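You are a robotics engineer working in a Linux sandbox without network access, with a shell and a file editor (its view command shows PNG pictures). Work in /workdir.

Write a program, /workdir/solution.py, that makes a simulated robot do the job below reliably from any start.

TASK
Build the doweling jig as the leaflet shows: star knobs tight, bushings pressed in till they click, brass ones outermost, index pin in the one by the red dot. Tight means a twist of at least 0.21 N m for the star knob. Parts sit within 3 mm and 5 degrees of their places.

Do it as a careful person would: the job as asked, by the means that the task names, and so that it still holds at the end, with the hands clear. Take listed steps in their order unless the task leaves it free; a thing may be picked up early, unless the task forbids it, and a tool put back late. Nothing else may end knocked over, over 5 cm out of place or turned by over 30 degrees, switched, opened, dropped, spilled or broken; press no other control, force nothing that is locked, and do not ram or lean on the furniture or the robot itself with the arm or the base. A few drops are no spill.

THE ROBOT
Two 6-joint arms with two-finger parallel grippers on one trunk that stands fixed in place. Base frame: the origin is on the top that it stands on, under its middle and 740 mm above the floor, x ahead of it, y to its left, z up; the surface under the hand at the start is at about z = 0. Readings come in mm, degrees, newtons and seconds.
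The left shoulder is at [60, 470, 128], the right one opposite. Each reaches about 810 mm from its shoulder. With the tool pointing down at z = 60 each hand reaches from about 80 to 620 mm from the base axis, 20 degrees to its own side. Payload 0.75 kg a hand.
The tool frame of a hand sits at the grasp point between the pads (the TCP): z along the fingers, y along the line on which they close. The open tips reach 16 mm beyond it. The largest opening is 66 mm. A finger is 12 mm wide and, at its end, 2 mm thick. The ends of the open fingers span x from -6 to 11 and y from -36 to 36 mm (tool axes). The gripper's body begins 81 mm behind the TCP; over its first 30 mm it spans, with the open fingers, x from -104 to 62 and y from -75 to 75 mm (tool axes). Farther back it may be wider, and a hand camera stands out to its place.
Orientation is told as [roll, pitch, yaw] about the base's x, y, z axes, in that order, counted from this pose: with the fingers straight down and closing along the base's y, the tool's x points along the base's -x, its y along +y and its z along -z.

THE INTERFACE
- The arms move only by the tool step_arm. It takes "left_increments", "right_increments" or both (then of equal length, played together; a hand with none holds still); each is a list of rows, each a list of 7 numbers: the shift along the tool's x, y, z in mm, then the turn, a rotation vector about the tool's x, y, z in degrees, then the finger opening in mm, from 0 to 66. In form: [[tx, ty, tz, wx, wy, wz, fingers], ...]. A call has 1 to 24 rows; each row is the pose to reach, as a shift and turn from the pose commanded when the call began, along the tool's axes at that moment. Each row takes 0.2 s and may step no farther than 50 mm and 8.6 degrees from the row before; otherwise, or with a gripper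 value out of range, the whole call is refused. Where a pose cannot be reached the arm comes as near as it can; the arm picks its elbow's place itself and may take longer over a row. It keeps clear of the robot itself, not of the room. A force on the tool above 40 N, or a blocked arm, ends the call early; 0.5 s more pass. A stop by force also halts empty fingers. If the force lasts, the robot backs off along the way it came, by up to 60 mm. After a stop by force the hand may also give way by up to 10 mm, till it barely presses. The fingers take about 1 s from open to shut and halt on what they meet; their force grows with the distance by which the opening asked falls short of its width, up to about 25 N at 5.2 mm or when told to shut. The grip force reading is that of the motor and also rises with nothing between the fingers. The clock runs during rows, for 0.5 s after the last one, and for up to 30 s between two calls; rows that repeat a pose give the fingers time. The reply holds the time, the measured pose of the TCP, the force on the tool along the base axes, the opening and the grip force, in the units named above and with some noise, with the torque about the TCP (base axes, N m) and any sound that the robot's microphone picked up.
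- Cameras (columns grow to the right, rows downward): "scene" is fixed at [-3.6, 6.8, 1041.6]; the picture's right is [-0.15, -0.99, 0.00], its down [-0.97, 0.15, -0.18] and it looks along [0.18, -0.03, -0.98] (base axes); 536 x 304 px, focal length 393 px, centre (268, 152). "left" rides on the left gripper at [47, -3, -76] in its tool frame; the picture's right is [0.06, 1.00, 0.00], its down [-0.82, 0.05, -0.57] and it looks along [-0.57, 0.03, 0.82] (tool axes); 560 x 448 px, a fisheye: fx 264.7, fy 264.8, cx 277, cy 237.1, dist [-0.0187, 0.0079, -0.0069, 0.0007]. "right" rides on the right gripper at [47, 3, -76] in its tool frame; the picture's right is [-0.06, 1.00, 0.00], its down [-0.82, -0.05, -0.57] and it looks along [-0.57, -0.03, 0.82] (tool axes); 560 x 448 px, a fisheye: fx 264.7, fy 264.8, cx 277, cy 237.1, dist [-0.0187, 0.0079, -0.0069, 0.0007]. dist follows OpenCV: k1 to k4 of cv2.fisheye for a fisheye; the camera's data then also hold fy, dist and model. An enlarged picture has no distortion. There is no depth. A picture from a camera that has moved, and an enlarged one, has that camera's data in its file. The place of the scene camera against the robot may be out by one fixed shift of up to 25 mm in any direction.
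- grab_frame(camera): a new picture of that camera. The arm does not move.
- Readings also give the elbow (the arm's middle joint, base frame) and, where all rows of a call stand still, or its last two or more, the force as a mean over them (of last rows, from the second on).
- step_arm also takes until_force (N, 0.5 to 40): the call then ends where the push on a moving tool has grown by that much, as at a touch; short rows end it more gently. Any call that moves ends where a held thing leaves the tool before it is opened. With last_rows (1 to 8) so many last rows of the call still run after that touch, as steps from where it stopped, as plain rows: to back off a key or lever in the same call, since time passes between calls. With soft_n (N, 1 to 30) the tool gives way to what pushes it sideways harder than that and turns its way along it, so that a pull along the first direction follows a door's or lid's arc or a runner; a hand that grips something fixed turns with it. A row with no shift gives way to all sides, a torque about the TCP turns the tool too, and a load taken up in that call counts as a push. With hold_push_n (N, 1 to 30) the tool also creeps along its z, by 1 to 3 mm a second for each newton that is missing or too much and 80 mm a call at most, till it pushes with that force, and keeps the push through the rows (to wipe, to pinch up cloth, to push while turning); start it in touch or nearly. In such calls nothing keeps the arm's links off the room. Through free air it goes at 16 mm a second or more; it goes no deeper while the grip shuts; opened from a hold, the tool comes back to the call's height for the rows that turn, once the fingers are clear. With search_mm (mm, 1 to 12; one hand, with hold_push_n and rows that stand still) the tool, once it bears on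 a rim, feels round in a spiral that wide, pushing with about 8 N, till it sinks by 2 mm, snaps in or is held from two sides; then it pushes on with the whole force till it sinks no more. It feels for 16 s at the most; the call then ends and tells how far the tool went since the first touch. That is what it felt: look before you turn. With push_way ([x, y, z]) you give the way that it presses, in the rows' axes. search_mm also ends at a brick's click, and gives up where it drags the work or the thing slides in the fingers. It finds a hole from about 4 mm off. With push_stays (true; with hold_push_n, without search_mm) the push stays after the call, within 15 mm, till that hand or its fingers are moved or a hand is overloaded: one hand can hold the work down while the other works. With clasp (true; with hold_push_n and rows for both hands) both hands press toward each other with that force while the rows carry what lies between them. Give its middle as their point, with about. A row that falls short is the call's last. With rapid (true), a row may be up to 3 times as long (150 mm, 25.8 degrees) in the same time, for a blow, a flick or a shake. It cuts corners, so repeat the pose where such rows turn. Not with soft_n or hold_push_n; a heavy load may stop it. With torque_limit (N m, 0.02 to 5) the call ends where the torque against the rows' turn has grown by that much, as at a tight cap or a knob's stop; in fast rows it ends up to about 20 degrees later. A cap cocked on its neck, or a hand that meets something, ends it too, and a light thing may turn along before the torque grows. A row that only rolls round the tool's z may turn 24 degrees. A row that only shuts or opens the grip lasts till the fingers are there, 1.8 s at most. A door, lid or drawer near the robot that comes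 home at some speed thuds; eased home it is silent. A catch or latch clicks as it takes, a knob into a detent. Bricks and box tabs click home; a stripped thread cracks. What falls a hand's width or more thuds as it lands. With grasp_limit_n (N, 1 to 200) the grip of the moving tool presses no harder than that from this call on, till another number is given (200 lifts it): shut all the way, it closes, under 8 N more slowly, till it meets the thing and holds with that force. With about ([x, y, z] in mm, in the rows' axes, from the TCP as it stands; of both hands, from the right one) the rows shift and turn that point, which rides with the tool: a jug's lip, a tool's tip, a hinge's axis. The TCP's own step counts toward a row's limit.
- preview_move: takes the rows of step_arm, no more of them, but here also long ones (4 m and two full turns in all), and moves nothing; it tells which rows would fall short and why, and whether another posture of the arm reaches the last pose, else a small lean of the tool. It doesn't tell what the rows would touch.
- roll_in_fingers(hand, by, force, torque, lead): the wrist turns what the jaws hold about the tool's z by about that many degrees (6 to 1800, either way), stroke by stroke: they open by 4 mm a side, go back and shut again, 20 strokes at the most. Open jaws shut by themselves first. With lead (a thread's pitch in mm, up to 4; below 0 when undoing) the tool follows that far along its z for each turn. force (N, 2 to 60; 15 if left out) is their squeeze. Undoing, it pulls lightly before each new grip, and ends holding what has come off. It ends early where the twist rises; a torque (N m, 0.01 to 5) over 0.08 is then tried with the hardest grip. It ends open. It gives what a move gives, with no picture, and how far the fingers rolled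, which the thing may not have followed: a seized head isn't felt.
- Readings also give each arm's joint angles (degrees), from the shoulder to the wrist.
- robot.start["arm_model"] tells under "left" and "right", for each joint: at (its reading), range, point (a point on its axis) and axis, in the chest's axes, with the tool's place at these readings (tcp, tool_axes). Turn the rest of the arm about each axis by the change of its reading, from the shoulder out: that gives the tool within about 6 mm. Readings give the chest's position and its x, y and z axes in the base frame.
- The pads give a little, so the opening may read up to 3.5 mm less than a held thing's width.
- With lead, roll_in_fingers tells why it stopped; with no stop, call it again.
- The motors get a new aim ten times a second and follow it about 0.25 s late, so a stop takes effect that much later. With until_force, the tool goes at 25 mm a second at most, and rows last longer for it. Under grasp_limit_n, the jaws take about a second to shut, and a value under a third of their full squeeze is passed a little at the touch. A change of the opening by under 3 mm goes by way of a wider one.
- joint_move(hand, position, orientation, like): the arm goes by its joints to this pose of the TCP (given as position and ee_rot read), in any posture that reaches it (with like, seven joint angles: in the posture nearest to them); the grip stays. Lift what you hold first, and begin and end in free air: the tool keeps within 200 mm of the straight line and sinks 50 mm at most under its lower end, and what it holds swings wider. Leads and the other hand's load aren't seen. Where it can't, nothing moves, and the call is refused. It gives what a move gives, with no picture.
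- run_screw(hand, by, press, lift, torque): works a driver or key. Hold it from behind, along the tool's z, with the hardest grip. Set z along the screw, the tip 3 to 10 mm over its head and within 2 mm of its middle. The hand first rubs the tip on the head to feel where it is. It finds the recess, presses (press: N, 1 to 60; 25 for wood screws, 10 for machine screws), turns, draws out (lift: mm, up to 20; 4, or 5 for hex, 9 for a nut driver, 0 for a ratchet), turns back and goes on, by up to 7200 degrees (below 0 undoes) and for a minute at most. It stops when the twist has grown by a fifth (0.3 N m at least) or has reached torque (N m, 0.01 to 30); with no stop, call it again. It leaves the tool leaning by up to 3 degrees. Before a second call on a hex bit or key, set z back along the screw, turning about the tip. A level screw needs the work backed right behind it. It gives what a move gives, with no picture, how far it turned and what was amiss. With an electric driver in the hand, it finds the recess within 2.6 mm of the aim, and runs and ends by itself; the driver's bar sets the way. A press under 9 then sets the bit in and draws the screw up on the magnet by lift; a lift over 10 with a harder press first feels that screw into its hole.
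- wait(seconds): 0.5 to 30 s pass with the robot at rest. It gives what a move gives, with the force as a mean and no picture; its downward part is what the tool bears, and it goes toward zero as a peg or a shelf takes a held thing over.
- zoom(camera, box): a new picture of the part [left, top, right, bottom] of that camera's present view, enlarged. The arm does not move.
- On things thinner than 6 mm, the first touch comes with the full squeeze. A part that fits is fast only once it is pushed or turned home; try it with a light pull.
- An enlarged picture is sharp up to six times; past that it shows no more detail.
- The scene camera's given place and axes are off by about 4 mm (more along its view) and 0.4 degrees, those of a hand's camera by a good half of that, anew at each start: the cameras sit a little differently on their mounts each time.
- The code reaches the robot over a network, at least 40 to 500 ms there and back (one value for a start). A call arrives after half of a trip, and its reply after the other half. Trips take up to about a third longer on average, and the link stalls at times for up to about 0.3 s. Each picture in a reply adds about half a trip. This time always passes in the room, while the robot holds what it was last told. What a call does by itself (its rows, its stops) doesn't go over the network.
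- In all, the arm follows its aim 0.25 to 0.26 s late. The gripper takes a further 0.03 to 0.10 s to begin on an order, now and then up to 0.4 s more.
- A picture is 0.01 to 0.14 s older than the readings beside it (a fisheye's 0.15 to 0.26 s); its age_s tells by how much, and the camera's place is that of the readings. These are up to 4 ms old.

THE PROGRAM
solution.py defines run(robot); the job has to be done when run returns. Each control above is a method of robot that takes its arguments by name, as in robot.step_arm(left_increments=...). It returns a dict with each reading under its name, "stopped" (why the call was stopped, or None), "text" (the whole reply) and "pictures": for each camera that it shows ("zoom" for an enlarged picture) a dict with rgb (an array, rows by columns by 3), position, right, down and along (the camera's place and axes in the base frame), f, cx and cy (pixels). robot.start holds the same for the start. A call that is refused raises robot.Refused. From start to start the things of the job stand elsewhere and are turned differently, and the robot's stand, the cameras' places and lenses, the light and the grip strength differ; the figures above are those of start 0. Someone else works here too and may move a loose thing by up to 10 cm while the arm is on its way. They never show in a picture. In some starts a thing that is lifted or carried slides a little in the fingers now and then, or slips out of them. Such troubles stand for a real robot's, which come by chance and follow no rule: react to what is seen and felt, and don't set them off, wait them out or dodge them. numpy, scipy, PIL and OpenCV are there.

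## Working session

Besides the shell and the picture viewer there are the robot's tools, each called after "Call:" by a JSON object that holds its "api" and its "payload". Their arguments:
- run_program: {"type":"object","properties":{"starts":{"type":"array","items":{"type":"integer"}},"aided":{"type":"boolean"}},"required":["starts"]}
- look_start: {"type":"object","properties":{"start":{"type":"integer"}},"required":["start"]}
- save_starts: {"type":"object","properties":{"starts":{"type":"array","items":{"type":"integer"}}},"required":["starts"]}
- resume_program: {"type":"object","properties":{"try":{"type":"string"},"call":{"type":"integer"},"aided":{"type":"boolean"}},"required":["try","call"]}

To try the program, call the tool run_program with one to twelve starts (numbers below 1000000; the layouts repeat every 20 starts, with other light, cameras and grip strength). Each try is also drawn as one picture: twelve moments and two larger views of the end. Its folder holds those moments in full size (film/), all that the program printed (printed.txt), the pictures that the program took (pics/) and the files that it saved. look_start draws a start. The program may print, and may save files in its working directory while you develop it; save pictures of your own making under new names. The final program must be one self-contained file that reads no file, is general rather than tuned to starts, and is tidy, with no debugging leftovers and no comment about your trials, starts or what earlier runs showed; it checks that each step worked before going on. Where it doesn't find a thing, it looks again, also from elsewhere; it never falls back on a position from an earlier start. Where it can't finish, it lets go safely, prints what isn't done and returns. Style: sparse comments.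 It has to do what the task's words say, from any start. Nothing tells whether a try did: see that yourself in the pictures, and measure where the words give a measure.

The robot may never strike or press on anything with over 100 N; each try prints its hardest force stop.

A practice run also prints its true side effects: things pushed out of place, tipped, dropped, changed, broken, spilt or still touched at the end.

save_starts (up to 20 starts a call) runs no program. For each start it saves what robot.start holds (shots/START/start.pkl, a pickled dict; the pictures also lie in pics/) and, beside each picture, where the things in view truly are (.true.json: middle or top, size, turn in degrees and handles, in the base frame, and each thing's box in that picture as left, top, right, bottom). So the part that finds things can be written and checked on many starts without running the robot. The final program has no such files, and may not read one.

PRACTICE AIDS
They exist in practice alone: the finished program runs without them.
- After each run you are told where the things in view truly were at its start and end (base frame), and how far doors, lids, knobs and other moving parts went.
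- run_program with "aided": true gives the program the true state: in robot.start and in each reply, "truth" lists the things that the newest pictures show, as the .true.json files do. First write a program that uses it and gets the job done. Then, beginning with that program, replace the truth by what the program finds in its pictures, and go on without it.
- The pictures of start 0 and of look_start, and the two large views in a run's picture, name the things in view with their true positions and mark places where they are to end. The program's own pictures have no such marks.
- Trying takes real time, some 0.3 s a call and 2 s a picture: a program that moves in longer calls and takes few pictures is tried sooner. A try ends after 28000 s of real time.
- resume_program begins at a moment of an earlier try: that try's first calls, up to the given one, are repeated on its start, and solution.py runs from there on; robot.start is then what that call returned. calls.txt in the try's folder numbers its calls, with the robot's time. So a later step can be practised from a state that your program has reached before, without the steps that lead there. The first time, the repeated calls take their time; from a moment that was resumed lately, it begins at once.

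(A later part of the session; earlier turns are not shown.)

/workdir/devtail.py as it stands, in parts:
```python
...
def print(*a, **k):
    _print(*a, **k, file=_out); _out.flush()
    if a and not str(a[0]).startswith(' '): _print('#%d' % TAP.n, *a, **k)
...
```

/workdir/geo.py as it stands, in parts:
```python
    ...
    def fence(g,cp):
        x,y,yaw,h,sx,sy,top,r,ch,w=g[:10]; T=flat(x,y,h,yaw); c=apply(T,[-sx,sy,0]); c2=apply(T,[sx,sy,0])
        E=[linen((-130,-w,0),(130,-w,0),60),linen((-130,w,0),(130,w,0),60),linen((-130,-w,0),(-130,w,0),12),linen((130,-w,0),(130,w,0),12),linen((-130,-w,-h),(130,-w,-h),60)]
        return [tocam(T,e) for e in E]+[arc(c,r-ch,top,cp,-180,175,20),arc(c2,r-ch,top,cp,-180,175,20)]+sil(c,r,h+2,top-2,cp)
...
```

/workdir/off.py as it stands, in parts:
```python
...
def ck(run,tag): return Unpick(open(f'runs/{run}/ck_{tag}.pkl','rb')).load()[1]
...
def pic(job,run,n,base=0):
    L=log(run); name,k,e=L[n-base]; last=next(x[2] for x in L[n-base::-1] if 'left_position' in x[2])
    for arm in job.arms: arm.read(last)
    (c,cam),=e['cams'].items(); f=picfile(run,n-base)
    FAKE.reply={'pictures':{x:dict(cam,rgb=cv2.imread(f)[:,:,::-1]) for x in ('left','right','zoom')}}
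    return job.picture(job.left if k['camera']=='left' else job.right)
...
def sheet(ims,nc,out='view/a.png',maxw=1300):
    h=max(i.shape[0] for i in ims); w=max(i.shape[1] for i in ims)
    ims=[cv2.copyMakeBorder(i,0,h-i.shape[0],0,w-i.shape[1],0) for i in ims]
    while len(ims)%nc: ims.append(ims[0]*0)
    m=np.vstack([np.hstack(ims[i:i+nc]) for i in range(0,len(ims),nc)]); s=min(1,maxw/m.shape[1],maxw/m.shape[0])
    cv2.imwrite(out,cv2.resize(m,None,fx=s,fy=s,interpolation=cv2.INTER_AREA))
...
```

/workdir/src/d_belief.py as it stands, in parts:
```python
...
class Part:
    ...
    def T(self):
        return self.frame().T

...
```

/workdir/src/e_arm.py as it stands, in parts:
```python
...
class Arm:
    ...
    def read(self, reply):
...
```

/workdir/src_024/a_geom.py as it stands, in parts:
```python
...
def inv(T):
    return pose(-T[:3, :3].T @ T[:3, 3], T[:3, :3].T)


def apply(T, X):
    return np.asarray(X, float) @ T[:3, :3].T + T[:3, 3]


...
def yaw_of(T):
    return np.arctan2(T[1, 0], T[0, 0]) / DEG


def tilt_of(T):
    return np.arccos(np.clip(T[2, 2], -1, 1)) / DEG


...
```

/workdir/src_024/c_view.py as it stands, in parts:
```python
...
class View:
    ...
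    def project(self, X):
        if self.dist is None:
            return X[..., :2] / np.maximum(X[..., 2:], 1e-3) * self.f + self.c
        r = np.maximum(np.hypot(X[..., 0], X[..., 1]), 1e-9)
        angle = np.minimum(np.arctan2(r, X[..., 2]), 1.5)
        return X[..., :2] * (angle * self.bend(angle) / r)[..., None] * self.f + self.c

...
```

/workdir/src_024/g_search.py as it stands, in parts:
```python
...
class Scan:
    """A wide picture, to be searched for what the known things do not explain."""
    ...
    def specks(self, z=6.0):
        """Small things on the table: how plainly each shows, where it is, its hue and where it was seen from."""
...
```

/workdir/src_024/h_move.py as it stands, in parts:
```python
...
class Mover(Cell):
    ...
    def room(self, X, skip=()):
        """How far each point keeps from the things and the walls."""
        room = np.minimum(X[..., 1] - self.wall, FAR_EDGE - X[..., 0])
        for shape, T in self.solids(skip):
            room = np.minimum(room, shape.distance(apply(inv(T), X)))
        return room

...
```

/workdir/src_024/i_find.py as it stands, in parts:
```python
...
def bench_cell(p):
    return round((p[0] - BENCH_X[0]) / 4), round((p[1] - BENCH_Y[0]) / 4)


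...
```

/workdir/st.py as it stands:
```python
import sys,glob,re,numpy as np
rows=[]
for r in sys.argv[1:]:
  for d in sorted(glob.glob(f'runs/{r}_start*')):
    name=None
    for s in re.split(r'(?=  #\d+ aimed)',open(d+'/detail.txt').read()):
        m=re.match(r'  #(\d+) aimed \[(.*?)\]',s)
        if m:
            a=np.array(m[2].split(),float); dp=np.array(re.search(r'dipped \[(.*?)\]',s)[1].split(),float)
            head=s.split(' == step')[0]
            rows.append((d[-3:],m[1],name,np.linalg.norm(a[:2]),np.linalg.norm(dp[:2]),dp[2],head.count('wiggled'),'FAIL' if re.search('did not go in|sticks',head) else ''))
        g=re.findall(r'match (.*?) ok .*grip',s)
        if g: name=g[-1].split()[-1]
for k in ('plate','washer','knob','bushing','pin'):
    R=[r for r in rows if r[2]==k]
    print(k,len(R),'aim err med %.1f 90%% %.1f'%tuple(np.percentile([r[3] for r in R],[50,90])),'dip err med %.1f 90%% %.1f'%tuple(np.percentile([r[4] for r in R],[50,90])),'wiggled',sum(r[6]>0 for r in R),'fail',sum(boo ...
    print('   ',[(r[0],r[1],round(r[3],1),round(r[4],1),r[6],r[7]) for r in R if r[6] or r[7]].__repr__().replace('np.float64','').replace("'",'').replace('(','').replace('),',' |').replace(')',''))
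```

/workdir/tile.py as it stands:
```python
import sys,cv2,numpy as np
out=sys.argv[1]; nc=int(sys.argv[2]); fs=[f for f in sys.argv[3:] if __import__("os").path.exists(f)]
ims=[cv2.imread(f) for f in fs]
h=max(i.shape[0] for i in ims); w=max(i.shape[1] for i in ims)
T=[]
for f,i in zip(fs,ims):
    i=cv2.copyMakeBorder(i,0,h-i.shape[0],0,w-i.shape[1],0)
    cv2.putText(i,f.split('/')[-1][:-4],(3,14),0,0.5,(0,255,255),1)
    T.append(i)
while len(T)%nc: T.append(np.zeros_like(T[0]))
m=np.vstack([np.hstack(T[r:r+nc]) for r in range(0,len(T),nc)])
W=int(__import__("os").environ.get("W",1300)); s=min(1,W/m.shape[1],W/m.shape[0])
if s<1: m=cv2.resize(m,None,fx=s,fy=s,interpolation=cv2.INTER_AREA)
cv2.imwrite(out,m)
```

```bash
cd /workdir; for s in 163 165 166 167 168; do echo == $s; grep -n -E "pull|Trying|Stopped|tight after" runs/029_start$s/detail.txt | cut -c1-160 | head -40; done; python st.py 029; cat devtail.py; cat off.py
```

```text
== 163
132:Trying again: the star knob is not where it was.
166:Trying again: no hand can take the star knob to its place.
201:Trying again: the star knob is not where it was.
236:Trying again: the star knob is not where it was.
271:Trying again: the star knob is not where it was.
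306:Trying again: the star knob is not where it was.
341:Trying again: the star knob is not where it was.
376:Stopped: the star knob is not where it was. Not done: star knob, star knob, steel bushing, steel bushing, steel bushing, steel bushing, brass bushing, brass
== 165
103:Trying again: the fingers did not get round the fence.
106:Trying again: the fingers did not get round the fence.
109:Trying again: the fingers did not get round the fence.
128:Trying again: the plate did not go in.
172:   pull 2.2 rose 0.48 stayed 0.60 n 11403
205:   tight after 1777
217:   pull 0.6 rose 1.08 stayed 2.57 n 7140
246:   tight after 1802
248:Stopped: dev stop. Not done: steel bushing, steel bushing, steel bushing, steel bushing, brass bushing, brass bushing, index pin.
== 166
151:   pull 4.3 rose 1.28 stayed 1.07 n 7528
152:Trying again: the star knob did not take the thread.
160:   pull 5.1 rose 2.39 stayed 0.72 n 7976
161:Trying again: the star knob did not take the thread.
164:Trying again: the plate is not where it was.
174:   pull 2.6 rose 1.09 stayed 1.97 n 6083
196:   tight after 1725
212:   pull 4.7 rose 1.19 stayed 0.81 n 8724
213:Trying again: the star knob did not take the thread.
221:   pull 5.2 rose 1.25 stayed 2.09 n 10066
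239:   tight after 1713
241:Stopped: dev stop. Not done: steel bushing, steel bushing, steel bushing, steel bushing, brass bushing, brass bushing, index pin.
== 167
137:   pull 7.6 rose 1.64 stayed 1.18 n 8502
138:Trying again: the star knob did not take the thread.
146:   pull 1.5 rose 1.17 stayed 1.51 n 7442
165:   tight after 1783
174:Trying again: no hand can take the star knob to its place.
212:Trying again: no hand can take the star knob to its place.
279:Trying again: no hand can take the star knob to its place.
379:Trying again: no hand can take the star knob to its place.
414:Trying again: the star knob is not where it was.
668:Trying again: the star knob is not where it was.
703:Trying again: the star knob is not where it was.
738:Stopped: the star knob is not where it was. Not done: star knob, steel bushing, steel bushing, steel bushing, steel bushing, brass bushing, brass bushing, i
== 168
96:Trying again: the fence is not where it was.
100:Trying again: the left arm stopped in row 12 (left hand): the held thing left the tool; the commanded pose is now the measured one.
126:Trying again: the washer is not where it was.
239:Trying again: the washer does not sit in its place.
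354:Trying again: the washer is nowhere to be seen.
469:Trying again: the washer is nowhere to be seen.
583:Trying again: the washer is nowhere to be seen.
697:Trying again: the washer is nowhere to be seen.
809:Trying again: the washer is nowhere to be seen.
921:Stopped: the washer is nowhere to be seen. Not done: washer, washer, star knob, star knob, steel bushing, steel bushing, steel bushing, steel bushing, brass
plate 6 aim err med 0.8 90% 1.5 dip err med 1.3 90% 2.0 wiggled 1 fail 1
    [165, 101, 0.9 | 1.2 | 2, FAIL]
washer 9 aim err med 0.9 90% 1.1 dip err med 0.6 90% 1.5 wiggled 1 fail 0
    [168, 198, 1.1 | 0.8 | 1, ]
knob 9 aim err med 1.4 90% 1.6 dip err med 0.4 90% 1.0 wiggled 0 fail 0
    []
# ---- development harness
import pickle, os, time, sys, traceback, copyreg, builtins
np.set_printoptions(suppress=True, linewidth=200, precision=1)
LOG = []; TAP = None; _out = open('detail.txt', 'w')
_print = builtins.print
def print(*a, **k):
    _print(*a, **k, file=_out); _out.flush()
    if a and not str(a[0]).startswith(' '): _print('#%d' % TAP.n, *a, **k)
class Tap:
    def __init__(s, robot):
        s.r = robot; s.start = robot.start; s.Refused = robot.Refused; s.n = 0; s.last = robot.start
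    def __getattr__(s, name):
        if name.startswith('__'): raise AttributeError(name)
        def f(**k):
            s.n += 1
            r = getattr(s.r, name)(**k)
            e = {a: b for a, b in r.items() if a != 'pictures'}
            e['cams'] = {c: {a: b for a, b in p.items() if a != 'rgb'} for c, p in r.get('pictures', {}).items()}
            LOG.append((name, k, e))
            if 'left_position' in r:
                s.last = r
                tail = [l for l in r['text'].split('chest axes')[-1].split('\n')[1:] if l.strip() and 'stops so far' not in l and not l.startswith('stopped')]
                if tail: print('  #%d %s: %s' % (s.n, name, ' | '.join(tail)[:300]))
            if r.get('stopped'): print('  #%d %s STOP: %s' % (s.n, name, r['stopped'][:120]))
            return r
        return f
_bf = best_fit
def best_fit(view, shape, T, cov, hidden, spread=None):
    fit = _bf(view, shape, T, cov, hidden, spread)
    view.__dict__.setdefault('fits', []).append(fit)
    return fit
def fitinfo(f): return 'none' if f is None else 'q%.2f n%d s%.0f' % (f.quality, f.count, f.surprise)
_match = Cell.match
def _m(self, view, part, *a, **k):
    cam = lambda: view.arm.camera(view.q).T
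    before = inv(cam()) @ part.T; n = len(view.__dict__.get('fits', []))
    ok = _match(self, view, part, *a, **k)
    d = cam()[:3, :3] @ ((inv(cam()) @ part.T)[:3, 3] - before[:3, 3])
    if ok is not None: print('  #%d match %s %s' % (view.n, part.name, 'ok ' if ok else 'BAD'), ' / '.join(map(fitinfo, view.fits[n:])), d, *(['grip', part.local[:3, 3], 'tilt %.1f' % (180 - tilt_of(part.local))] if isinstance(part.parent, Arm) else []))
    draw_fits(view)
    return ok
Cell.match = _m
_trial = Cell.trial
def _t(self, view, kind, *a, **k):
    f = _trial(self, view, kind, *a, **k); print('  #%d trial %s' % (view.n, kind.name), fitinfo(f)); draw_fits(view); return f
Cell.trial = _t
_pic = Cell.picture
def _p(self, *a, **k):
    v = _pic(self, *a, **k); v.n = TAP.n; return v
Cell.picture = _p
def draw_fits(v):
    im = v.rgb[:, :, ::-1].copy()
    for f in v.fits:
        if f is None or not f.count: continue
        for u, m in zip(v.project(apply(f.T, f.X)), f.met):
            cv2.circle(im, tuple(int(x) for x in np.round(u * 16)), 14, (0, 255, 0) if m > .5 else (0, 0, 255), -1, cv2.LINE_AA, 4)
    cv2.imwrite('fit%04d.jpg' % v.n, im)
def report(arm, T, tip, tag):
    d = apply(arm.T, tip) - apply(T, tip); print('  #%d' % TAP.n, tag, d, gap(T, arm.T)[3:] / DEG, 'F', arm.force, 'w', arm.opening)
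class Pick(pickle.Pickler):
    def persistent_id(s, o):
        if isinstance(o, Tap): return 'robot'
        if isinstance(o, type) and globals().get(o.__name__) is o and o.__module__ == Cell.__module__: return 'class ' + o.__name__
        if isinstance(o, (Shape, Kind)):
            for k, v in globals().items():
                if v is o: return 'class ' + k
                if isinstance(v, Kind) and v.shape is o: return 'shape ' + k
class Unpick(pickle.Unpickler):
    def persistent_load(s, p): return TAP if p == 'robot' else globals()[p[6:]] if p[:5] == 'class' else globals()[p[6:]].shape
def checkpoint(obj, tag):
    with open('ck_%s.pkl' % tag, 'wb') as f:
        p = Pick(f); p.dispatch_table = {c: (lambda o: (copyreg._reconstructor, (type(o), object, None), o.__dict__)) for c in globals().values() if isinstance(c, type) and c.__module__ == Cell.__module__}
        p.dump((TAP.n, obj))
def restore(path):
    n, obj = Unpick(open(path, 'rb')).load(); TAP.n = n
    return obj
RESUME = None; UNTIL = 99
_persist, _recover, _init, _steps, _run = Job.persist, Job.recover, Job.__init__, Job.steps, run
def _ps(self, step, *a):
    self.stepno = getattr(self, 'stepno', -1) + 1
    if self.stepno >= UNTIL: raise Trouble('dev stop')
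    checkpoint(self, str(TAP.n)); print(' == step %d %s call %d t %.0f' % (self.stepno, step.__name__, TAP.n, TAP.last['t']))
    r = _persist(self, step, *a)
    if self.stepno == 0: print('  found', [(p.name[:7], p.T[:3, 3].round().astype(int).tolist()) if p.known else (p.name, None) for p in self.parts], 'wall', self.wall, 'leaflets', [(T[:2, 3], round(yaw_of(T))) for s, T in self.fixtures[3:]])
    return r
def _rc(self):
    checkpoint(self, '%d_r' % TAP.n); _recover(self)
def _in(self, robot):
    if not RESUME: return _init(self, robot)
    old = restore(RESUME); self.__dict__ = old.__dict__
    for arm in self.arms: arm.cell = self
    self.first = self.stepno; self.stepno -= 1
    if RESUME.endswith('_r.pkl'): _recover(self)
Job.persist, Job.recover, Job.__init__ = _ps, _rc, _in
Job.steps = lambda self: _steps(self)[getattr(self, 'first', 0):]
def run(robot):
    global TAP
    TAP = Tap(robot); t0 = time.time()
    LOG.append(('start', {}, {a: b for a, b in robot.start.items() if a != 'pictures'}))
    LOG[0][2]['cams0'] = {c: {a: b for a, b in p.items() if a != 'rgb'} for c, p in robot.start.get('pictures', {}).items()}
    try:
        _run(TAP)
    except Exception:
        print(traceback.format_exc()[-900:])
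    finally:
        pickle.dump(LOG, open('log.pkl', 'wb'))
        print('sim %.0f s' % TAP.last.get('t', 0), 'real %.0f s' % (time.time() - t0), 'cpu %.0f s' % time.process_time())
"""offline: load a checkpoint and pictures of a run"""
import pickle,sys,glob,os
_src=''.join(open(f).read() for f in sorted(glob.glob('/workdir/src/[a-z]_*.py')))
exec(_src)
np.set_printoptions(suppress=True,linewidth=200,precision=2)
class Fake:
    Refused=ValueError
    def grab_frame(s,camera): return s.reply
    def zoom(s,camera,box): return s.reply
FAKE=Fake()
class Unpick(pickle.Unpickler):
    def persistent_load(s,p): return FAKE if p=='robot' else globals()[p[6:]] if p[:5]=='class' else globals()[p[6:]].shape
def ck(run,tag): return Unpick(open(f'runs/{run}/ck_{tag}.pkl','rb')).load()[1]
_logs={}
def log(run):
    if run not in _logs: _logs[run]=pickle.load(open(f'runs/{run}/log.pkl','rb'))
    return _logs[run]
def picfile(run,n):
    fs=sorted((f for f in glob.glob(f'runs/{run}/pics/*.png') if not f.split('/')[-1].startswith('000_')),key=lambda f:int(f.split('/')[-1].split('_')[0]))
    total=sum(bool(x[2].get('cams')) for x in log(run)); fs=fs[len(fs)-total:] if len(fs)>total else fs
    return fs[sum(bool(x[2].get('cams')) for x in log(run)[:n])]
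def pic(job,run,n,base=0):
    L=log(run); name,k,e=L[n-base]; last=next(x[2] for x in L[n-base::-1] if 'left_position' in x[2])
    for arm in job.arms: arm.read(last)
    (c,cam),=e['cams'].items(); f=picfile(run,n-base)
    FAKE.reply={'pictures':{x:dict(cam,rgb=cv2.imread(f)[:,:,::-1]) for x in ('left','right','zoom')}}
    return job.picture(job.left if k['camera']=='left' else job.right)
def overlay(v,fits,k=1):
    im=cv2.resize(v.rgb,None,fx=k,fy=k,interpolation=cv2.INTER_CUBIC)[:,:,::-1].copy()
    for f in fits:
        if f is None or not f.count: continue
        for u,m in zip(v.project(apply(f.T,f.X)),f.met):
            cv2.circle(im,tuple(int(x) for x in np.round(((u+.5)*k-.5)*16)),14,(0,255,0) if m>.5 else (0,0,255),-1,cv2.LINE_AA,4)
    return im
def sheet(ims,nc,out='view/a.png',maxw=1300):
    h=max(i.shape[0] for i in ims); w=max(i.shape[1] for i in ims)
    ims=[cv2.copyMakeBorder(i,0,h-i.shape[0],0,w-i.shape[1],0) for i in ims]
    while len(ims)%nc: ims.append(ims[0]*0)
    m=np.vstack([np.hstack(ims[i:i+nc]) for i in range(0,len(ims),nc)]); s=min(1,maxw/m.shape[1],maxw/m.shape[0])
    cv2.imwrite(out,cv2.resize(m,None,fx=s,fy=s,interpolation=cv2.INTER_AREA))
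def info(f): return 'none' if f is None else 'q%.2f n%d s%.0f'%(f.quality,f.count,f.surprise)Traceback (most recent call last):
  File "/workdir/st.py", line 16, in <module>
    print(k,len(R),'aim err med %.1f 90%% %.1f'%tuple(np.percentile([r[3] for r in R],[50,90])),'dip err med %.1f 90%% %.1f'%tuple(np.percentile([r[4] for r in R],[50,90])),'wiggled',sum(r[6]>0 for r in R),'fail',sum(bool(r[7]) for r in R))
                                                      ~~~~~~~~~~~~~^^^^^^^^^^^^^^^^^^^^^^^^^^^
    return _quantile_unchecked(
        a, q, axis, out, overwrite_input, method, keepdims, weights)
    return _ureduce(a,
                    func=_quantile_ureduce_func,
    ...<5 lines>...
                    overwrite_input=overwrite_input,
                    method=method)
    r = func(a, **kwargs)
    result = _quantile(arr,
                       quantiles=q,
    ...<2 lines>...
                       out=out,
                       weights=wgt)
    slices_having_nans = np.isnan(arr[-1, ...])
                                  ~~~^^^^^^^^^
IndexError: index -1 is out of bounds for axis 0 with size 0
```

```bash
cd /workdir; sed -n 120,215p runs/029_start163/detail.txt | cut -c1-200 | grep -v "trial star knob q0.[0-4]"; ls runs/029_start163 | head -100 | tr '\n' ' '
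```

```text
  #114 match washer ok  q0.91 n272 s1 [ 0.1 -0.3  0.9] grip [3.8 0.1 9. ] tilt 0.5
  #116 match plate ok  q0.98 n297 s2 [-0.3  0.4 -0.4]
  #118 match washer ok  q0.85 n199 s0 / q0.85 n199 s0 [ 0. -0.  0.] grip [3.8 0.1 9. ] tilt 0.4
  #118 match plate ok  q0.86 n273 s10 [ 0.1 -0.1  0.1]
  #119 aimed [-0.1 -0.8  2.3] [ 0.  -0.3 -0.1] F [  1.5 -15.5  -2.7] w 22.3
  #120 dipped [-0.2 -0.  -7.4] [ 0.1  0.6 -0.1] F [ 0.3 -7.4  6.9] w 22.3
  #121 down [-0.3 -0.5 -1.7] [ 0.1  0.4 -0.1] F [  1.8 -10.3  -3.9] w 22.3
  #124 match plate ok  q0.93 n332 s0 [ 0.1  0.  -0. ]
  #125 match washer ok  q0.86 n181 s6 [-0.5 -0.3 -1. ]
   height -0.5
 == step 5 fit_knob call 125 t 233
  #128 match star knob BAD q0.03 n260 s1 / q0.11 n245 s7 [0. 0. 0.]
Trying again: the star knob is not where it was.
  #136 trial star knob q1.00 n60 s23
  #136 trial star knob q0.55 n24 s5
  #136 trial star knob q1.00 n55 s22
Trying again: no hand can take the star knob to its place.
  #144 trial star knob q0.65 n105 s7
  #144 trial star knob q0.61 n107 s2
  #144 trial star knob q0.54 n83 s16
  #144 trial star knob q0.63 n107 s4
  #144 trial star knob q0.50 n95 s6
  #146 match star knob BAD q0.12 n206 s1 / q0.15 n207 s0 [0. 0. 0.]
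Trying again: the star knob is not where it was.
calls.txt ck_0.pkl ck_107.pkl ck_125.pkl ck_128_r.pkl ck_136_r.pkl ck_146_r.pkl ck_157_r.pkl ck_168_r.pkl ck_178_r.pkl ck_189_r.pkl ck_44.pkl ck_58.pkl ck_88.pkl detail.txt film film.png fit0004.jpg fit0006.jpg fit0008.jpg fit0010.jpg fit0012.jpg fit0014.jpg fit0018.jpg fit0020.jpg fit0022.jpg fit0024.jpg fit0026.jpg fit0028.jpg fit0030.jpg fit0034.jpg fit0035.jpg fit0037.jpg fit0038.jpg fit0040.jpg fit0042.jpg fit0044.jpg fit0046.jpg fit0051.jpg fit0053.jpg fit0058.jpg fit0061.jpg fit0066.jpg fit0069.jpg fit0071.jpg fit0073.jpg fit0075.jpg fit0080.jpg fit0083.jpg fit0088.jpg fit0090.jpg fit0096.jpg fit0098.jpg fit0100.jpg fit0106.jpg fit0107.jpg fit0109.jpg fit0114.jpg fit0116.jpg fit0118.jpg fit0124.jpg fit0125.jpg fit0128.jpg fit0136.jpg fit0144.jpg fit0146.jpg fit0154.jpg fit0157.jpg fit0165.jpg fit0168.jpg fit0176.jpg fit0178.jpg fit0186.jpg fit0189.jpg fit0197.jpg fit0199.jpg log.pkl pics printed.txt solution.py 
```

```bash
cd /workdir; R=runs/029_start163; W=1600 python tile.py view/a.png 3 $R/fit0128.jpg $R/fit0136.jpg $R/fit0144.jpg $R/fit0146.jpg $R/fit0154.jpg $R/fit0157.jpg; sed -n 125,160p $R/calls.txt | cut -c1-120
```

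```text
125 233.2 s zoom
126 238.1 s step_arm
127 241.6 s step_arm
128 241.7 s zoom
129 243.2 s wait
130 245.2 s step_arm
131 247.0 s step_arm
132 247.1 s zoom
133 249.4 s step_arm
134 249.5 s grab_frame
135 252.3 s step_arm
136 252.6 s zoom
137 260.4 s wait
138 262.2 s step_arm
139 262.3 s zoom
140 264.6 s step_arm
141 264.7 s grab_frame
142 268.7 s step_arm
143 271.7 s step_arm
144 271.8 s zoom
145 282.7 s step_arm
146 282.8 s zoom
147 284.3 s wait
148 286.3 s step_arm
149 289.5 s step_arm
150 289.6 s zoom
151 291.9 s step_arm
152 292.0 s grab_frame
153 295.0 s step_arm
154 295.1 s zoom
155 305.9 s step_arm
156 309.3 s step_arm
157 309.4 s zoom
158 310.8 s wait
159 312.9 s step_arm
160 316.1 s step_arm
```

View /workdir/view/a.png

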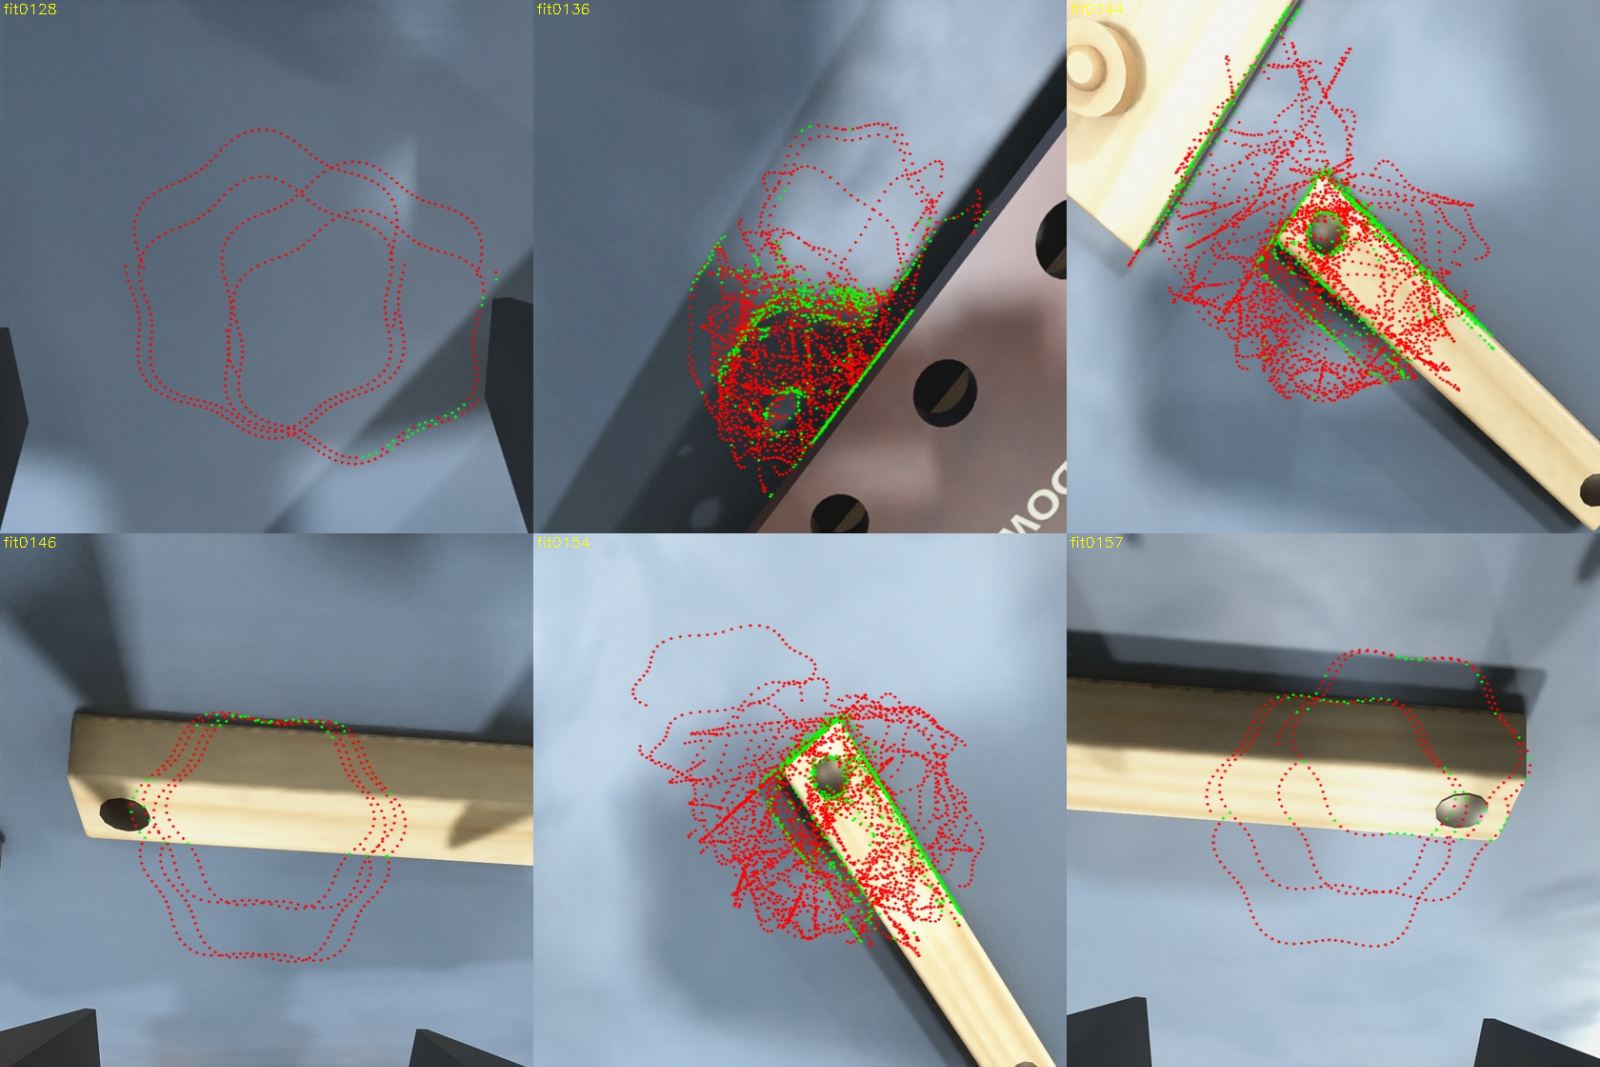

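```bash
cd /workdir; cat > /tmp/q.py <<'E'
exec(open('/workdir/off.py').read())
for run,tag in (('029_start163','136_r'),('029_start163','125'),):
    j=ck(run,tag)
    for p in j.parts: print(p.name,p.known,(p.T[:3,3],round(yaw_of(p.T)),round(tilt_of(p.T))) if p.known else None)
    k=j.knobs[0]; print(inv(j.fence.T)@k.T)
E
python /tmp/q.py; ls runs/029_start163/film runs/029_start167/film; ls runs/029_start167 | grep ck_ | tr '\n' ' '; grep -v trial runs/029_start167/detail.txt | sed -n '/tight after/,$p' | cut -c1-170 | head -40
```

```text
bushing block True (array([ 287.95, -371.2 ,   36.15]), 98, 0)
fence True (array([244.37, -50.74,  30.05]), 20, 0)
plate True (array([248.47, -61.25,  42.68]), 20, 1)
washer stand True (array([234.28, 182.38,   9.95]), 91, 0)
index pin True (array([ 406.7 , -245.36,   46.74]), 0, 0)
washer True (array([345.61, -12.75,  45.38]), -55, 0)
washer True (array([142.88, -88.6 ,  45.57]), -84, 0)
star knob False None
star knob True (array([ 111.26, -274.86,   23.32]), -5, 1)
steel bushing True (array([ 265.65, -399.55,   45.17]), 98, 0)
steel bushing True (array([ 251.83, -300.51,   45.07]), 98, 0)
steel bushing True (array([ 272.56, -449.07,   45.21]), 98, 0)
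steel bushing True (array([ 310.24, -342.84,   45.14]), 98, 0)
brass bushing True (array([ 258.74, -350.03,   45.12]), 98, 0)
brass bushing True (array([ 303.33, -293.32,   45.09]), 98, 0)
[[ -0.48  -0.88  -0.    -1.34]
 [  0.14  -0.08   0.99 -26.6 ]
 [ -0.86   0.48   0.16 -16.21]
 [  0.     0.     0.     1.  ]]
bushing block True (array([ 287.37, -368.99,   36.14]), 98, 0)
fence True (array([243.15, -48.62,  30.05]), 21, 0)
plate True (array([247.27, -59.13,  42.69]), 20, 1)
washer stand True (array([232.6 , 184.47,   9.95]), 91, 0)
index pin True (array([ 405.87, -242.92,   46.73]), 0, 0)
washer True (array([344.32, -10.43,  45.38]), -54, 0)
washer True (array([141.74, -86.69,  45.58]), -84, 0)
star knob True (array([ 194.11, -179.2 ,   23.73]), 1, 1)
star knob True (array([ 110.47, -273.  ,   23.31]), -5, 1)
steel bushing True (array([ 265.13, -397.38,   45.16]), 98, 0)
steel bushing True (array([ 251.1 , -298.37,   45.07]), 98, 0)
steel bushing True (array([ 272.14, -446.89,   45.2 ]), 98, 0)
steel bushing True (array([ 309.6 , -340.58,   45.13]), 98, 0)
brass bushing True (array([ 258.11, -347.88,   45.11]), 98, 0)
brass bushing True (array([ 302.59, -291.08,   45.08]), 98, 0)
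[[   0.94    0.33   -0.    -91.75]
 [  -0.33    0.94    0.02 -105.06]
 [   0.01   -0.02    1.     -6.14]
 [   0.      0.      0.      1.  ]]
runs/029_start163/film:
00_0s.png
01_23s.png
02_56s.png
03_77s.png
04_100s.png
05_130s.png
06_158s.png
07_202s.png
08_238s.png
09_284s.png
10_364s.png
11_423s.png

runs/029_start167/film:
00_0s.png
01_27s.png
02_59s.png
03_102s.png
04_135s.png
05_169s.png
06_211s.png
07_269s.png
08_335s.png
09_467s.png
10_583s.png
11_698s.png
ck_0.pkl ck_104.pkl ck_123.pkl ck_146_r.pkl ck_192.pkl ck_208_r.pkl ck_231_r.pkl ck_243_r.pkl ck_254_r.pkl ck_265_r.pkl ck_294_r.pkl ck_304_r.pkl ck_43.pkl ck_59.pkl ck_84.pkl    tight after 1783
  #192 match plate BAD q0.28 n339 s3 / q0.30 n342 s1 [0. 0. 0.]
 == step 6 fit_knob call 192 t 386
  #196 match star knob ok  q0.58 n246 s1 / q0.58 n244 s1 [-0.  -0.1 -0.3]
  #201 match star knob ok  q0.82 n231 s5 / q0.82 n231 s0 [-0.1  0.6  0.4] grip [0.1 0.1 0.1] tilt 4.7
  #203 match star knob ok  q0.80 n231 s0 / q0.80 n231 s0 [-0.  0. -0.] grip [0.1 0.1 0.1] tilt 4.7
  #208 match star knob ok  q0.76 n235 s2 / q0.77 n235 s2 [ 0.2  0.1 -0.5]
Trying again: no hand can take the star knob to its place.
  #218 match star knob ok  q0.69 n246 s1 / q0.68 n246 s1 [ 0.2 -0.  -0. ]
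  #224 match star knob ok  q0.91 n231 s2 [0.7 0.3 0. ] grip [ 0.2 -0.1  0.8] tilt 2.1
  #226 match star knob ok  q0.93 n233 s0 [0. 0. 0.] grip [ 0.2 -0.1  0.7] tilt 2.1
  #231 match star knob ok  q0.75 n244 s2 / q0.72 n243 s2 [ 0.1  0.6 -0.4]
Trying again: no hand can take the star knob to its place.
Trying again: no hand can take the star knob to its place.
Trying again: no hand can take the star knob to its place.
  #265 match star knob BAD q0.18 n206 s1 / q0.17 n203 s0 [0. 0. 0.]
Trying again: the star knob is not where it was.
  #273 match washer stand ok  q1.00 n63 s1 [-0.2 -0.1 -0.1]
  #276 match plate ok  q0.87 n261 s1 / q0.86 n261 s1 [0.3 0.3 0.4]
  #283 match bushing block ok  q1.00 n104 s2 [-0.4 -0.4  0.3]
  #294 match star knob BAD q0.15 n204 s2 / q0.16 n202 s1 [0. 0. 0.]
Trying again: the star knob is not where it was.
  #304 match star knob BAD q0.17 n200 s1 / q0.16 n202 s1 [0. 0. 0.]
Trying again: the star knob is not where it was.
  #314 match star knob BAD q0.16 n207 s4 / q0.16 n205 s1 [0. 0. 0.]
Stopped: the star knob is not where it was. Not done: star knob, steel bushing, steel bushing, steel bushing, steel bushing, brass bushing, brass bushing, index pin.
sim 698 s real 879 s cpu 138 s
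```

View /workdir/runs/029_start163/film.png

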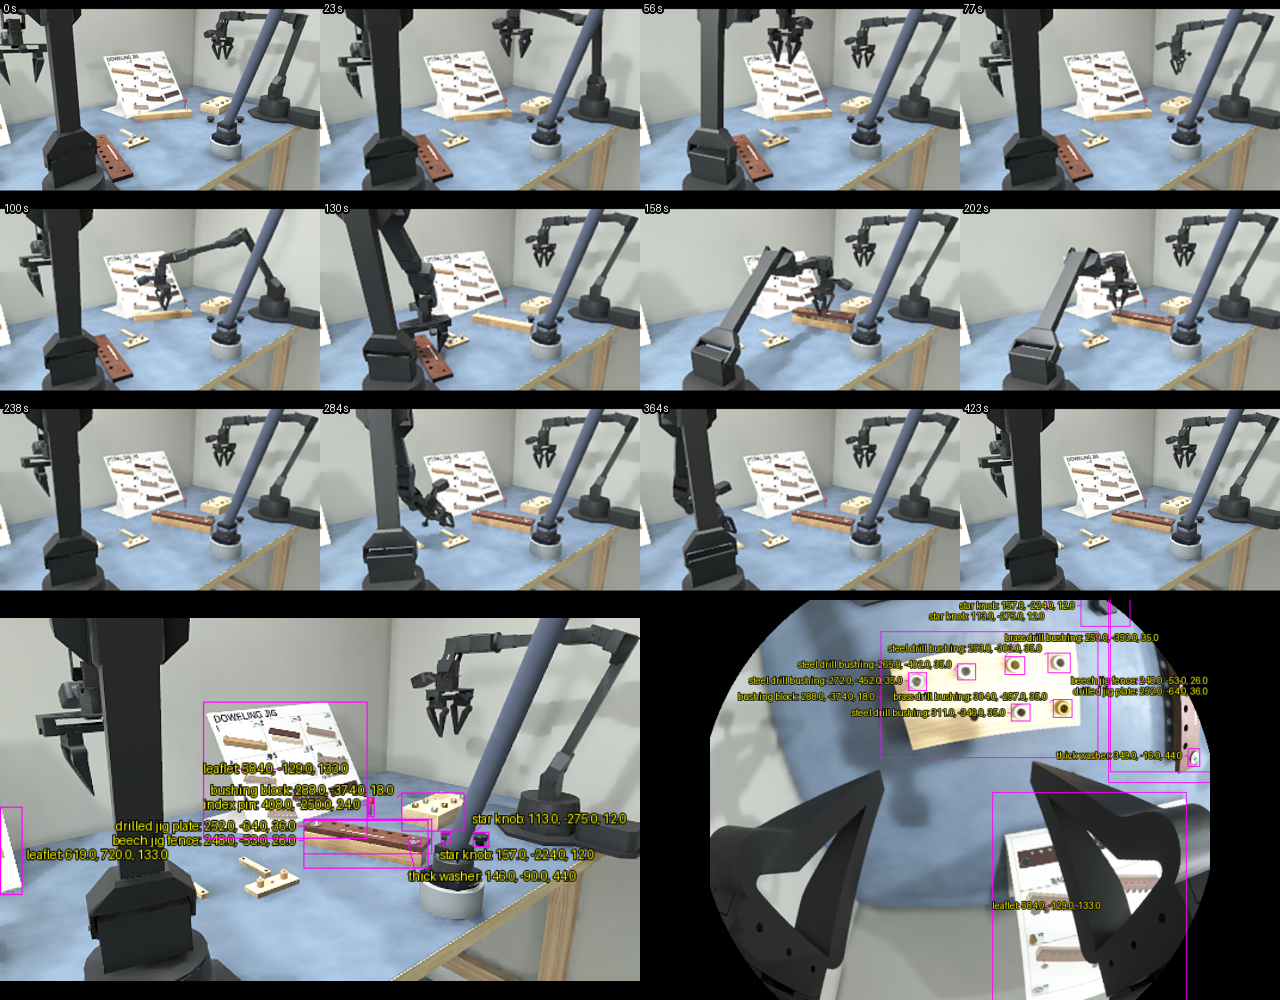

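```bash
cd /workdir; cat > /tmp/q.py <<'E'
exec(open('/workdir/off.py').read())
run='029_start163'
j=ck(run,'128_r')
ims=[]
for n in (132,134,141):
    v=pic(j,run,n)
    im=v.rgb[:,:,::-1].copy()
    if v.dist is not None:
        s=Scan(j,v)
        im=(im*(0.5+0.5*s.free[...,None])).astype(np.uint8)
        for sc,p,hue,eye in s.specks():
            print(n,round(sc,2),p,hue,'room',j.room(p), 'clutter',j.clutter[bench_cell(p)])
            u=v.project(apply(inv(s.camera),p)); cv2.circle(im,tuple(int(x) for x in u),12,(0,255,0),1); cv2.putText(im,'%.2f'%sc,tuple(int(x) for x in u+12),0,.4,(0,255,255))
    ims.append(im)
sheet(ims,3,maxw=1700)
E
python /tmp/q.py
```

```text
134 0.3 [ 259.04 -101.58    6.  ] grey room 28.633769606165323 clutter False
134 0.28 [285.04 160.42   6.  ] yellow room 32.14473130940004 clutter True
134 0.27 [333.04 158.42   6.  ] grey room 80.11603780709098 clutter True
134 0.26 [ 163.04 -147.58    6.  ] grey room 34.576707646104225 clutter False
134 0.26 [297.04 -83.58   6.  ] grey room 26.947334041032327 clutter False
134 0.19 [ 151.04 -227.58    6.  ] grey room 46.75158760487871 clutter False
134 0.16 [ 219.04 -125.58    6.  ] grey room 33.86302059053231 clutter False
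134 0.16 [ 145.04 -251.58    6.  ] grey room 26.77013913230957 clutter False
141 0.31 [288.29 166.1    6.  ] grey room 35.46364655939354 clutter True
141 0.3 [344.29 166.1    6.  ] grey room 91.45923013981857 clutter True
141 0.29 [308.29 160.1    6.  ] yellow room 55.38734526723945 clutter True
141 0.29 [286.29 290.1    6.  ] yellow room 69.42892765413168 clutter True
141 0.28 [308.29 288.1    6.  ] yellow room 81.08145340326881 clutter True
141 0.26 [342.29 286.1    6.  ] grey room 106.42476034633081 clutter True
141 0.23 [350.29 -69.9    6.  ] grey room 29.88775431750926 clutter False
141 0.21 [ 240.29 -117.9     6.  ] grey room 34.03071362838546 clutter False
```

View /workdir/view/a.png

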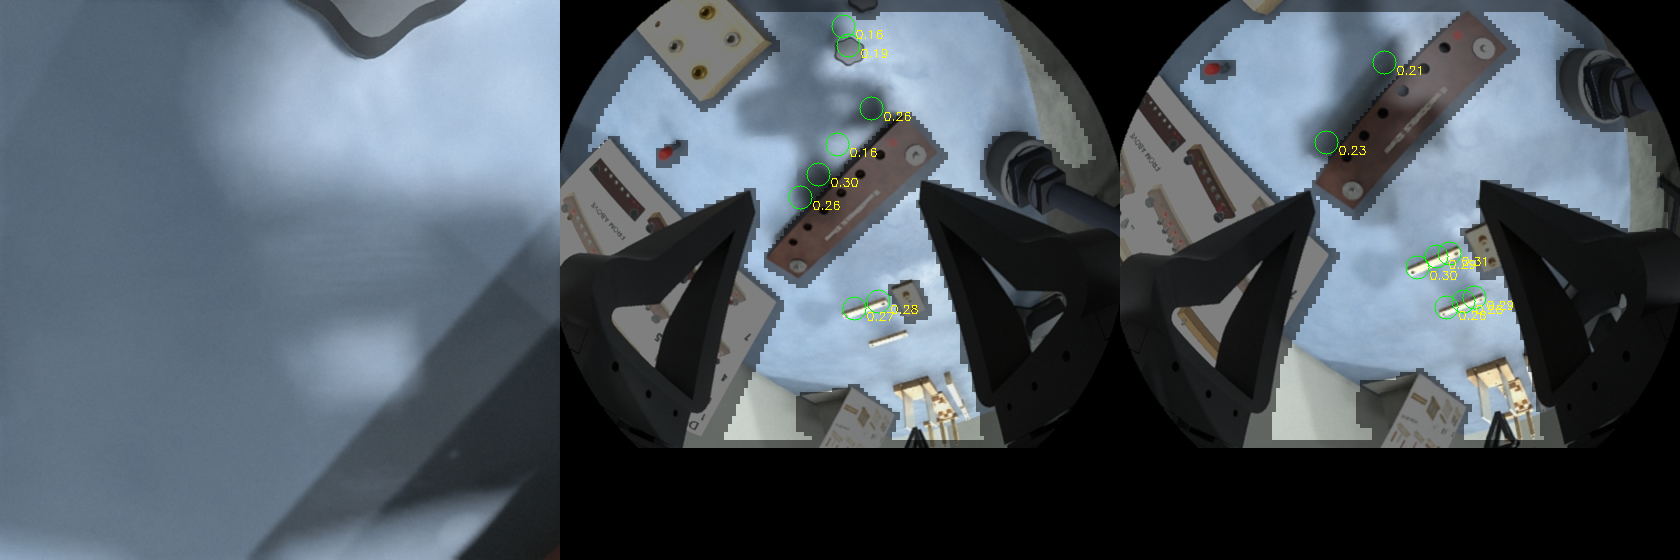

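```bash
cd /workdir; sed -n '160,215p' runs/029_start167/detail.txt | cut -c1-170 | grep -v "trial star knob q0.[0-4]"; sed -n 190,232p runs/029_start167/calls.txt | tr '\n' ';'; cat > /tmp/q.py <<'E'
exec(open('/workdir/off.py').read())
for run,tag in (('029_start167','192'),('029_start167','208_r'),('029_start167','231_r')):
    j=ck(run,tag); print(tag)
    for p in j.parts[:9]: print(p.name,p.known,(p.T[:3,3],round(yaw_of(p.T)),round(tilt_of(p.T),1)))
E
python /tmp/q.py
```

```text
   step 0.25 [-0.5 -2.3 13.2] [295.9  22.3  72. ]
   step 0.27 [ 6.2 13.1 17. ] [295.9  22.2  71.9]
   step 0.30 [ -4.6 -10.3  13.9] [295.9  22.2  72. ]
   step 0.29 [-1.1 -3.9 14.8] [295.8  22.2  71.9]
   step 0.37 [ 4.7  9.  17. ] [295.8  22.1  72. ]
   tight after 1783
  #192 match plate BAD q0.28 n339 s3 / q0.30 n342 s1 [0. 0. 0.]
 == step 6 fit_knob call 192 t 386
  #194 trial plate q0.89 n187 s2
  #194 trial plate q0.61 n187 s1
  #196 match star knob ok  q0.58 n246 s1 / q0.58 n244 s1 [-0.  -0.1 -0.3]
  #201 match star knob ok  q0.82 n231 s5 / q0.82 n231 s0 [-0.1  0.6  0.4] grip [0.1 0.1 0.1] tilt 4.7
  #203 match star knob ok  q0.80 n231 s0 / q0.80 n231 s0 [-0.  0. -0.] grip [0.1 0.1 0.1] tilt 4.7
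  #208 match star knob ok  q0.76 n235 s2 / q0.77 n235 s2 [ 0.2  0.1 -0.5]
Trying again: no hand can take the star knob to its place.
  #216 trial star knob q0.69 n140 s14
  #216 trial star knob q0.51 n133 s12
  #216 trial star knob q0.65 n135 s11
  #216 trial star knob q0.57 n104 s9
  #216 trial star knob q0.56 n105 s15
  #216 trial star knob q0.53 n105 s14
  #216 trial star knob q0.56 n101 s15
  #216 trial star knob q0.56 n102 s17
  #216 trial star knob q0.54 n102 s11
  #216 trial star knob q0.56 n100 s9
  #216 trial star knob q0.53 n100 s12
  #216 trial star knob q0.56 n101 s9
  #216 trial star knob q0.56 n100 s13
  #216 trial star knob q0.56 n104 s8
  #216 trial star knob q0.56 n105 s8
  #216 trial star knob q0.56 n106 s11
  #216 trial star knob q0.54 n104 s12
  #216 trial star knob q0.50 n85 s2
  #216 trial star knob q0.56 n82 s4
  #216 trial star knob q0.57 n75 s12
  #216 trial star knob q0.51 n81 s8
  #216 trial star knob q0.56 n81 s7
  #216 trial star knob q0.54 n71 s7
  #216 trial star knob q0.54 n81 s9
  #216 trial star knob q0.59 n80 s7
  #216 trial star knob q0.53 n82 s3
  #218 match star knob ok  q0.69 n246 s1 / q0.68 n246 s1 [ 0.2 -0.  -0. ]
  #224 match star knob ok  q0.91 n231 s2 [0.7 0.3 0. ] grip [ 0.2 -0.1  0.8] tilt 2.1
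  #226 match star knob ok  q0.93 n233 s0 [0. 0. 0.] grip [ 0.2 -0.1  0.7] tilt 2.1
  #231 match star knob ok  q0.75 n244 s2 / q0.72 n243 s2 [ 0.1  0.6 -0.4]
Trying again: no hand can take the star knob to its place.
190 383.1 s step_arm;191 385.6 s step_arm;192 385.7 s grab_frame;193 390.2 s step_arm;194 390.4 s grab_frame;195 396.3 s step_arm;196 396.5 s zoom;197 398.9 s step_arm;198 400.8 s step_arm;199 402.2 s step_arm;200 404.0 s step_arm;201 404.2 s zoom;202 406.4 s step_arm;203 406.6 s zoom;204 409.3 s step_arm;205 411.3 s step_arm;206 412.8 s step_arm;207 415.0 s step_arm;208 415.2 s zoom;209 417.0 s wait;210 419.0 s step_arm;211 420.9 s step_arm;212 421.1 s zoom;213 424.1 s step_arm;214 424.3 s grab_frame;215 428.0 s step_arm;216 428.1 s zoom;217 437.2 s step_arm;218 437.3 s zoom;219 439.5 s step_arm;220 442.2 s step_arm;221 444.0 s step_arm;222 445.6 s step_arm;223 447.5 s step_arm;224 447.7 s zoom;225 449.6 s step_arm;226 449.7 s zoom;227 452.1 s step_arm;228 454.0 s step_arm;229 455.4 s step_arm;230 457.7 s step_arm;231 457.8 s zoom;232 459.4 s wait;192
bushing block True (array([ 273.75, -259.49,   36.11]), 90, np.float64(0.0))
fence False (array([201.66, -38.98,  29.95]), 30, np.float64(0.1))
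plate True (array([206.93, -48.4 ,  42.4 ]), 30, np.float64(0.4))
washer stand True (array([191.85, 280.  ,  10.02]), 90, np.float64(0.0))
index pin True (array([ 418.62, -254.76,   47.11]), 0, np.float64(1.1))
washer True (array([295.71,  14.6 ,  45.56]), -60, np.float64(0.5))
washer True (array([107.87, -92.65,  45.69]), -90, np.float64(0.1))
star knob True (array([295.46,  14.65,  69.8 ]), -64, np.float64(0.1))
star knob True (array([   8.81, -242.89,   23.84]), 47, np.float64(4.4))
208_r
bushing block True (array([ 273.62, -259.54,   36.11]), 90, np.float64(0.1))
fence True (array([209.89,  86.54,  29.58]), -38, np.float64(0.2))
plate True (array([203.21,  78.16,  42.13]), -38, np.float64(0.1))
washer stand True (array([191.9 , 280.02,  10.01]), 90, np.float64(0.0))
index pin True (array([ 418.45, -254.89,   47.08]), 0, np.float64(1.1))
washer True (array([295.27,  20.06,  45.42]), -128, np.float64(0.1))
washer True (array([124.58, 152.93,  45.15]), -158, np.float64(0.2))
star knob True (array([295.26,  20.45,  69.67]), -132, np.float64(0.2))
star knob False (array([   8.04, -182.73,   23.93]), 107, np.float64(0.1))
231_r
bushing block True (array([ 276.72, -257.66,   36.11]), 90, np.float64(0.1))
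fence True (array([212.72,  88.36,  29.57]), -38, np.float64(0.2))
plate True (array([206.05,  79.97,  42.13]), -38, np.float64(0.1))
washer stand True (array([194.41, 281.88,  10.02]), 90, np.float64(0.0))
index pin True (array([ 421.5 , -252.87,   47.06]), 0, np.float64(1.1))
washer True (array([298.17,  21.98,  45.42]), -128, np.float64(0.1))
washer True (array([127.33, 154.65,  45.14]), -158, np.float64(0.2))
star knob True (array([298.17,  22.37,  69.66]), -132, np.float64(0.2))
star knob False (array([  12.29, -179.5 ,   23.93]), 106, np.float64(0.1))
```

```bash
cd /workdir; R=runs/029_start167; W=1600 python tile.py view/a.png 3 $R/fit0192.jpg $R/fit0196.jpg $R/fit0201.jpg $R/fit0208.jpg $R/fit0218.jpg $R/fit0231.jpg
```

```text
(no output)
```

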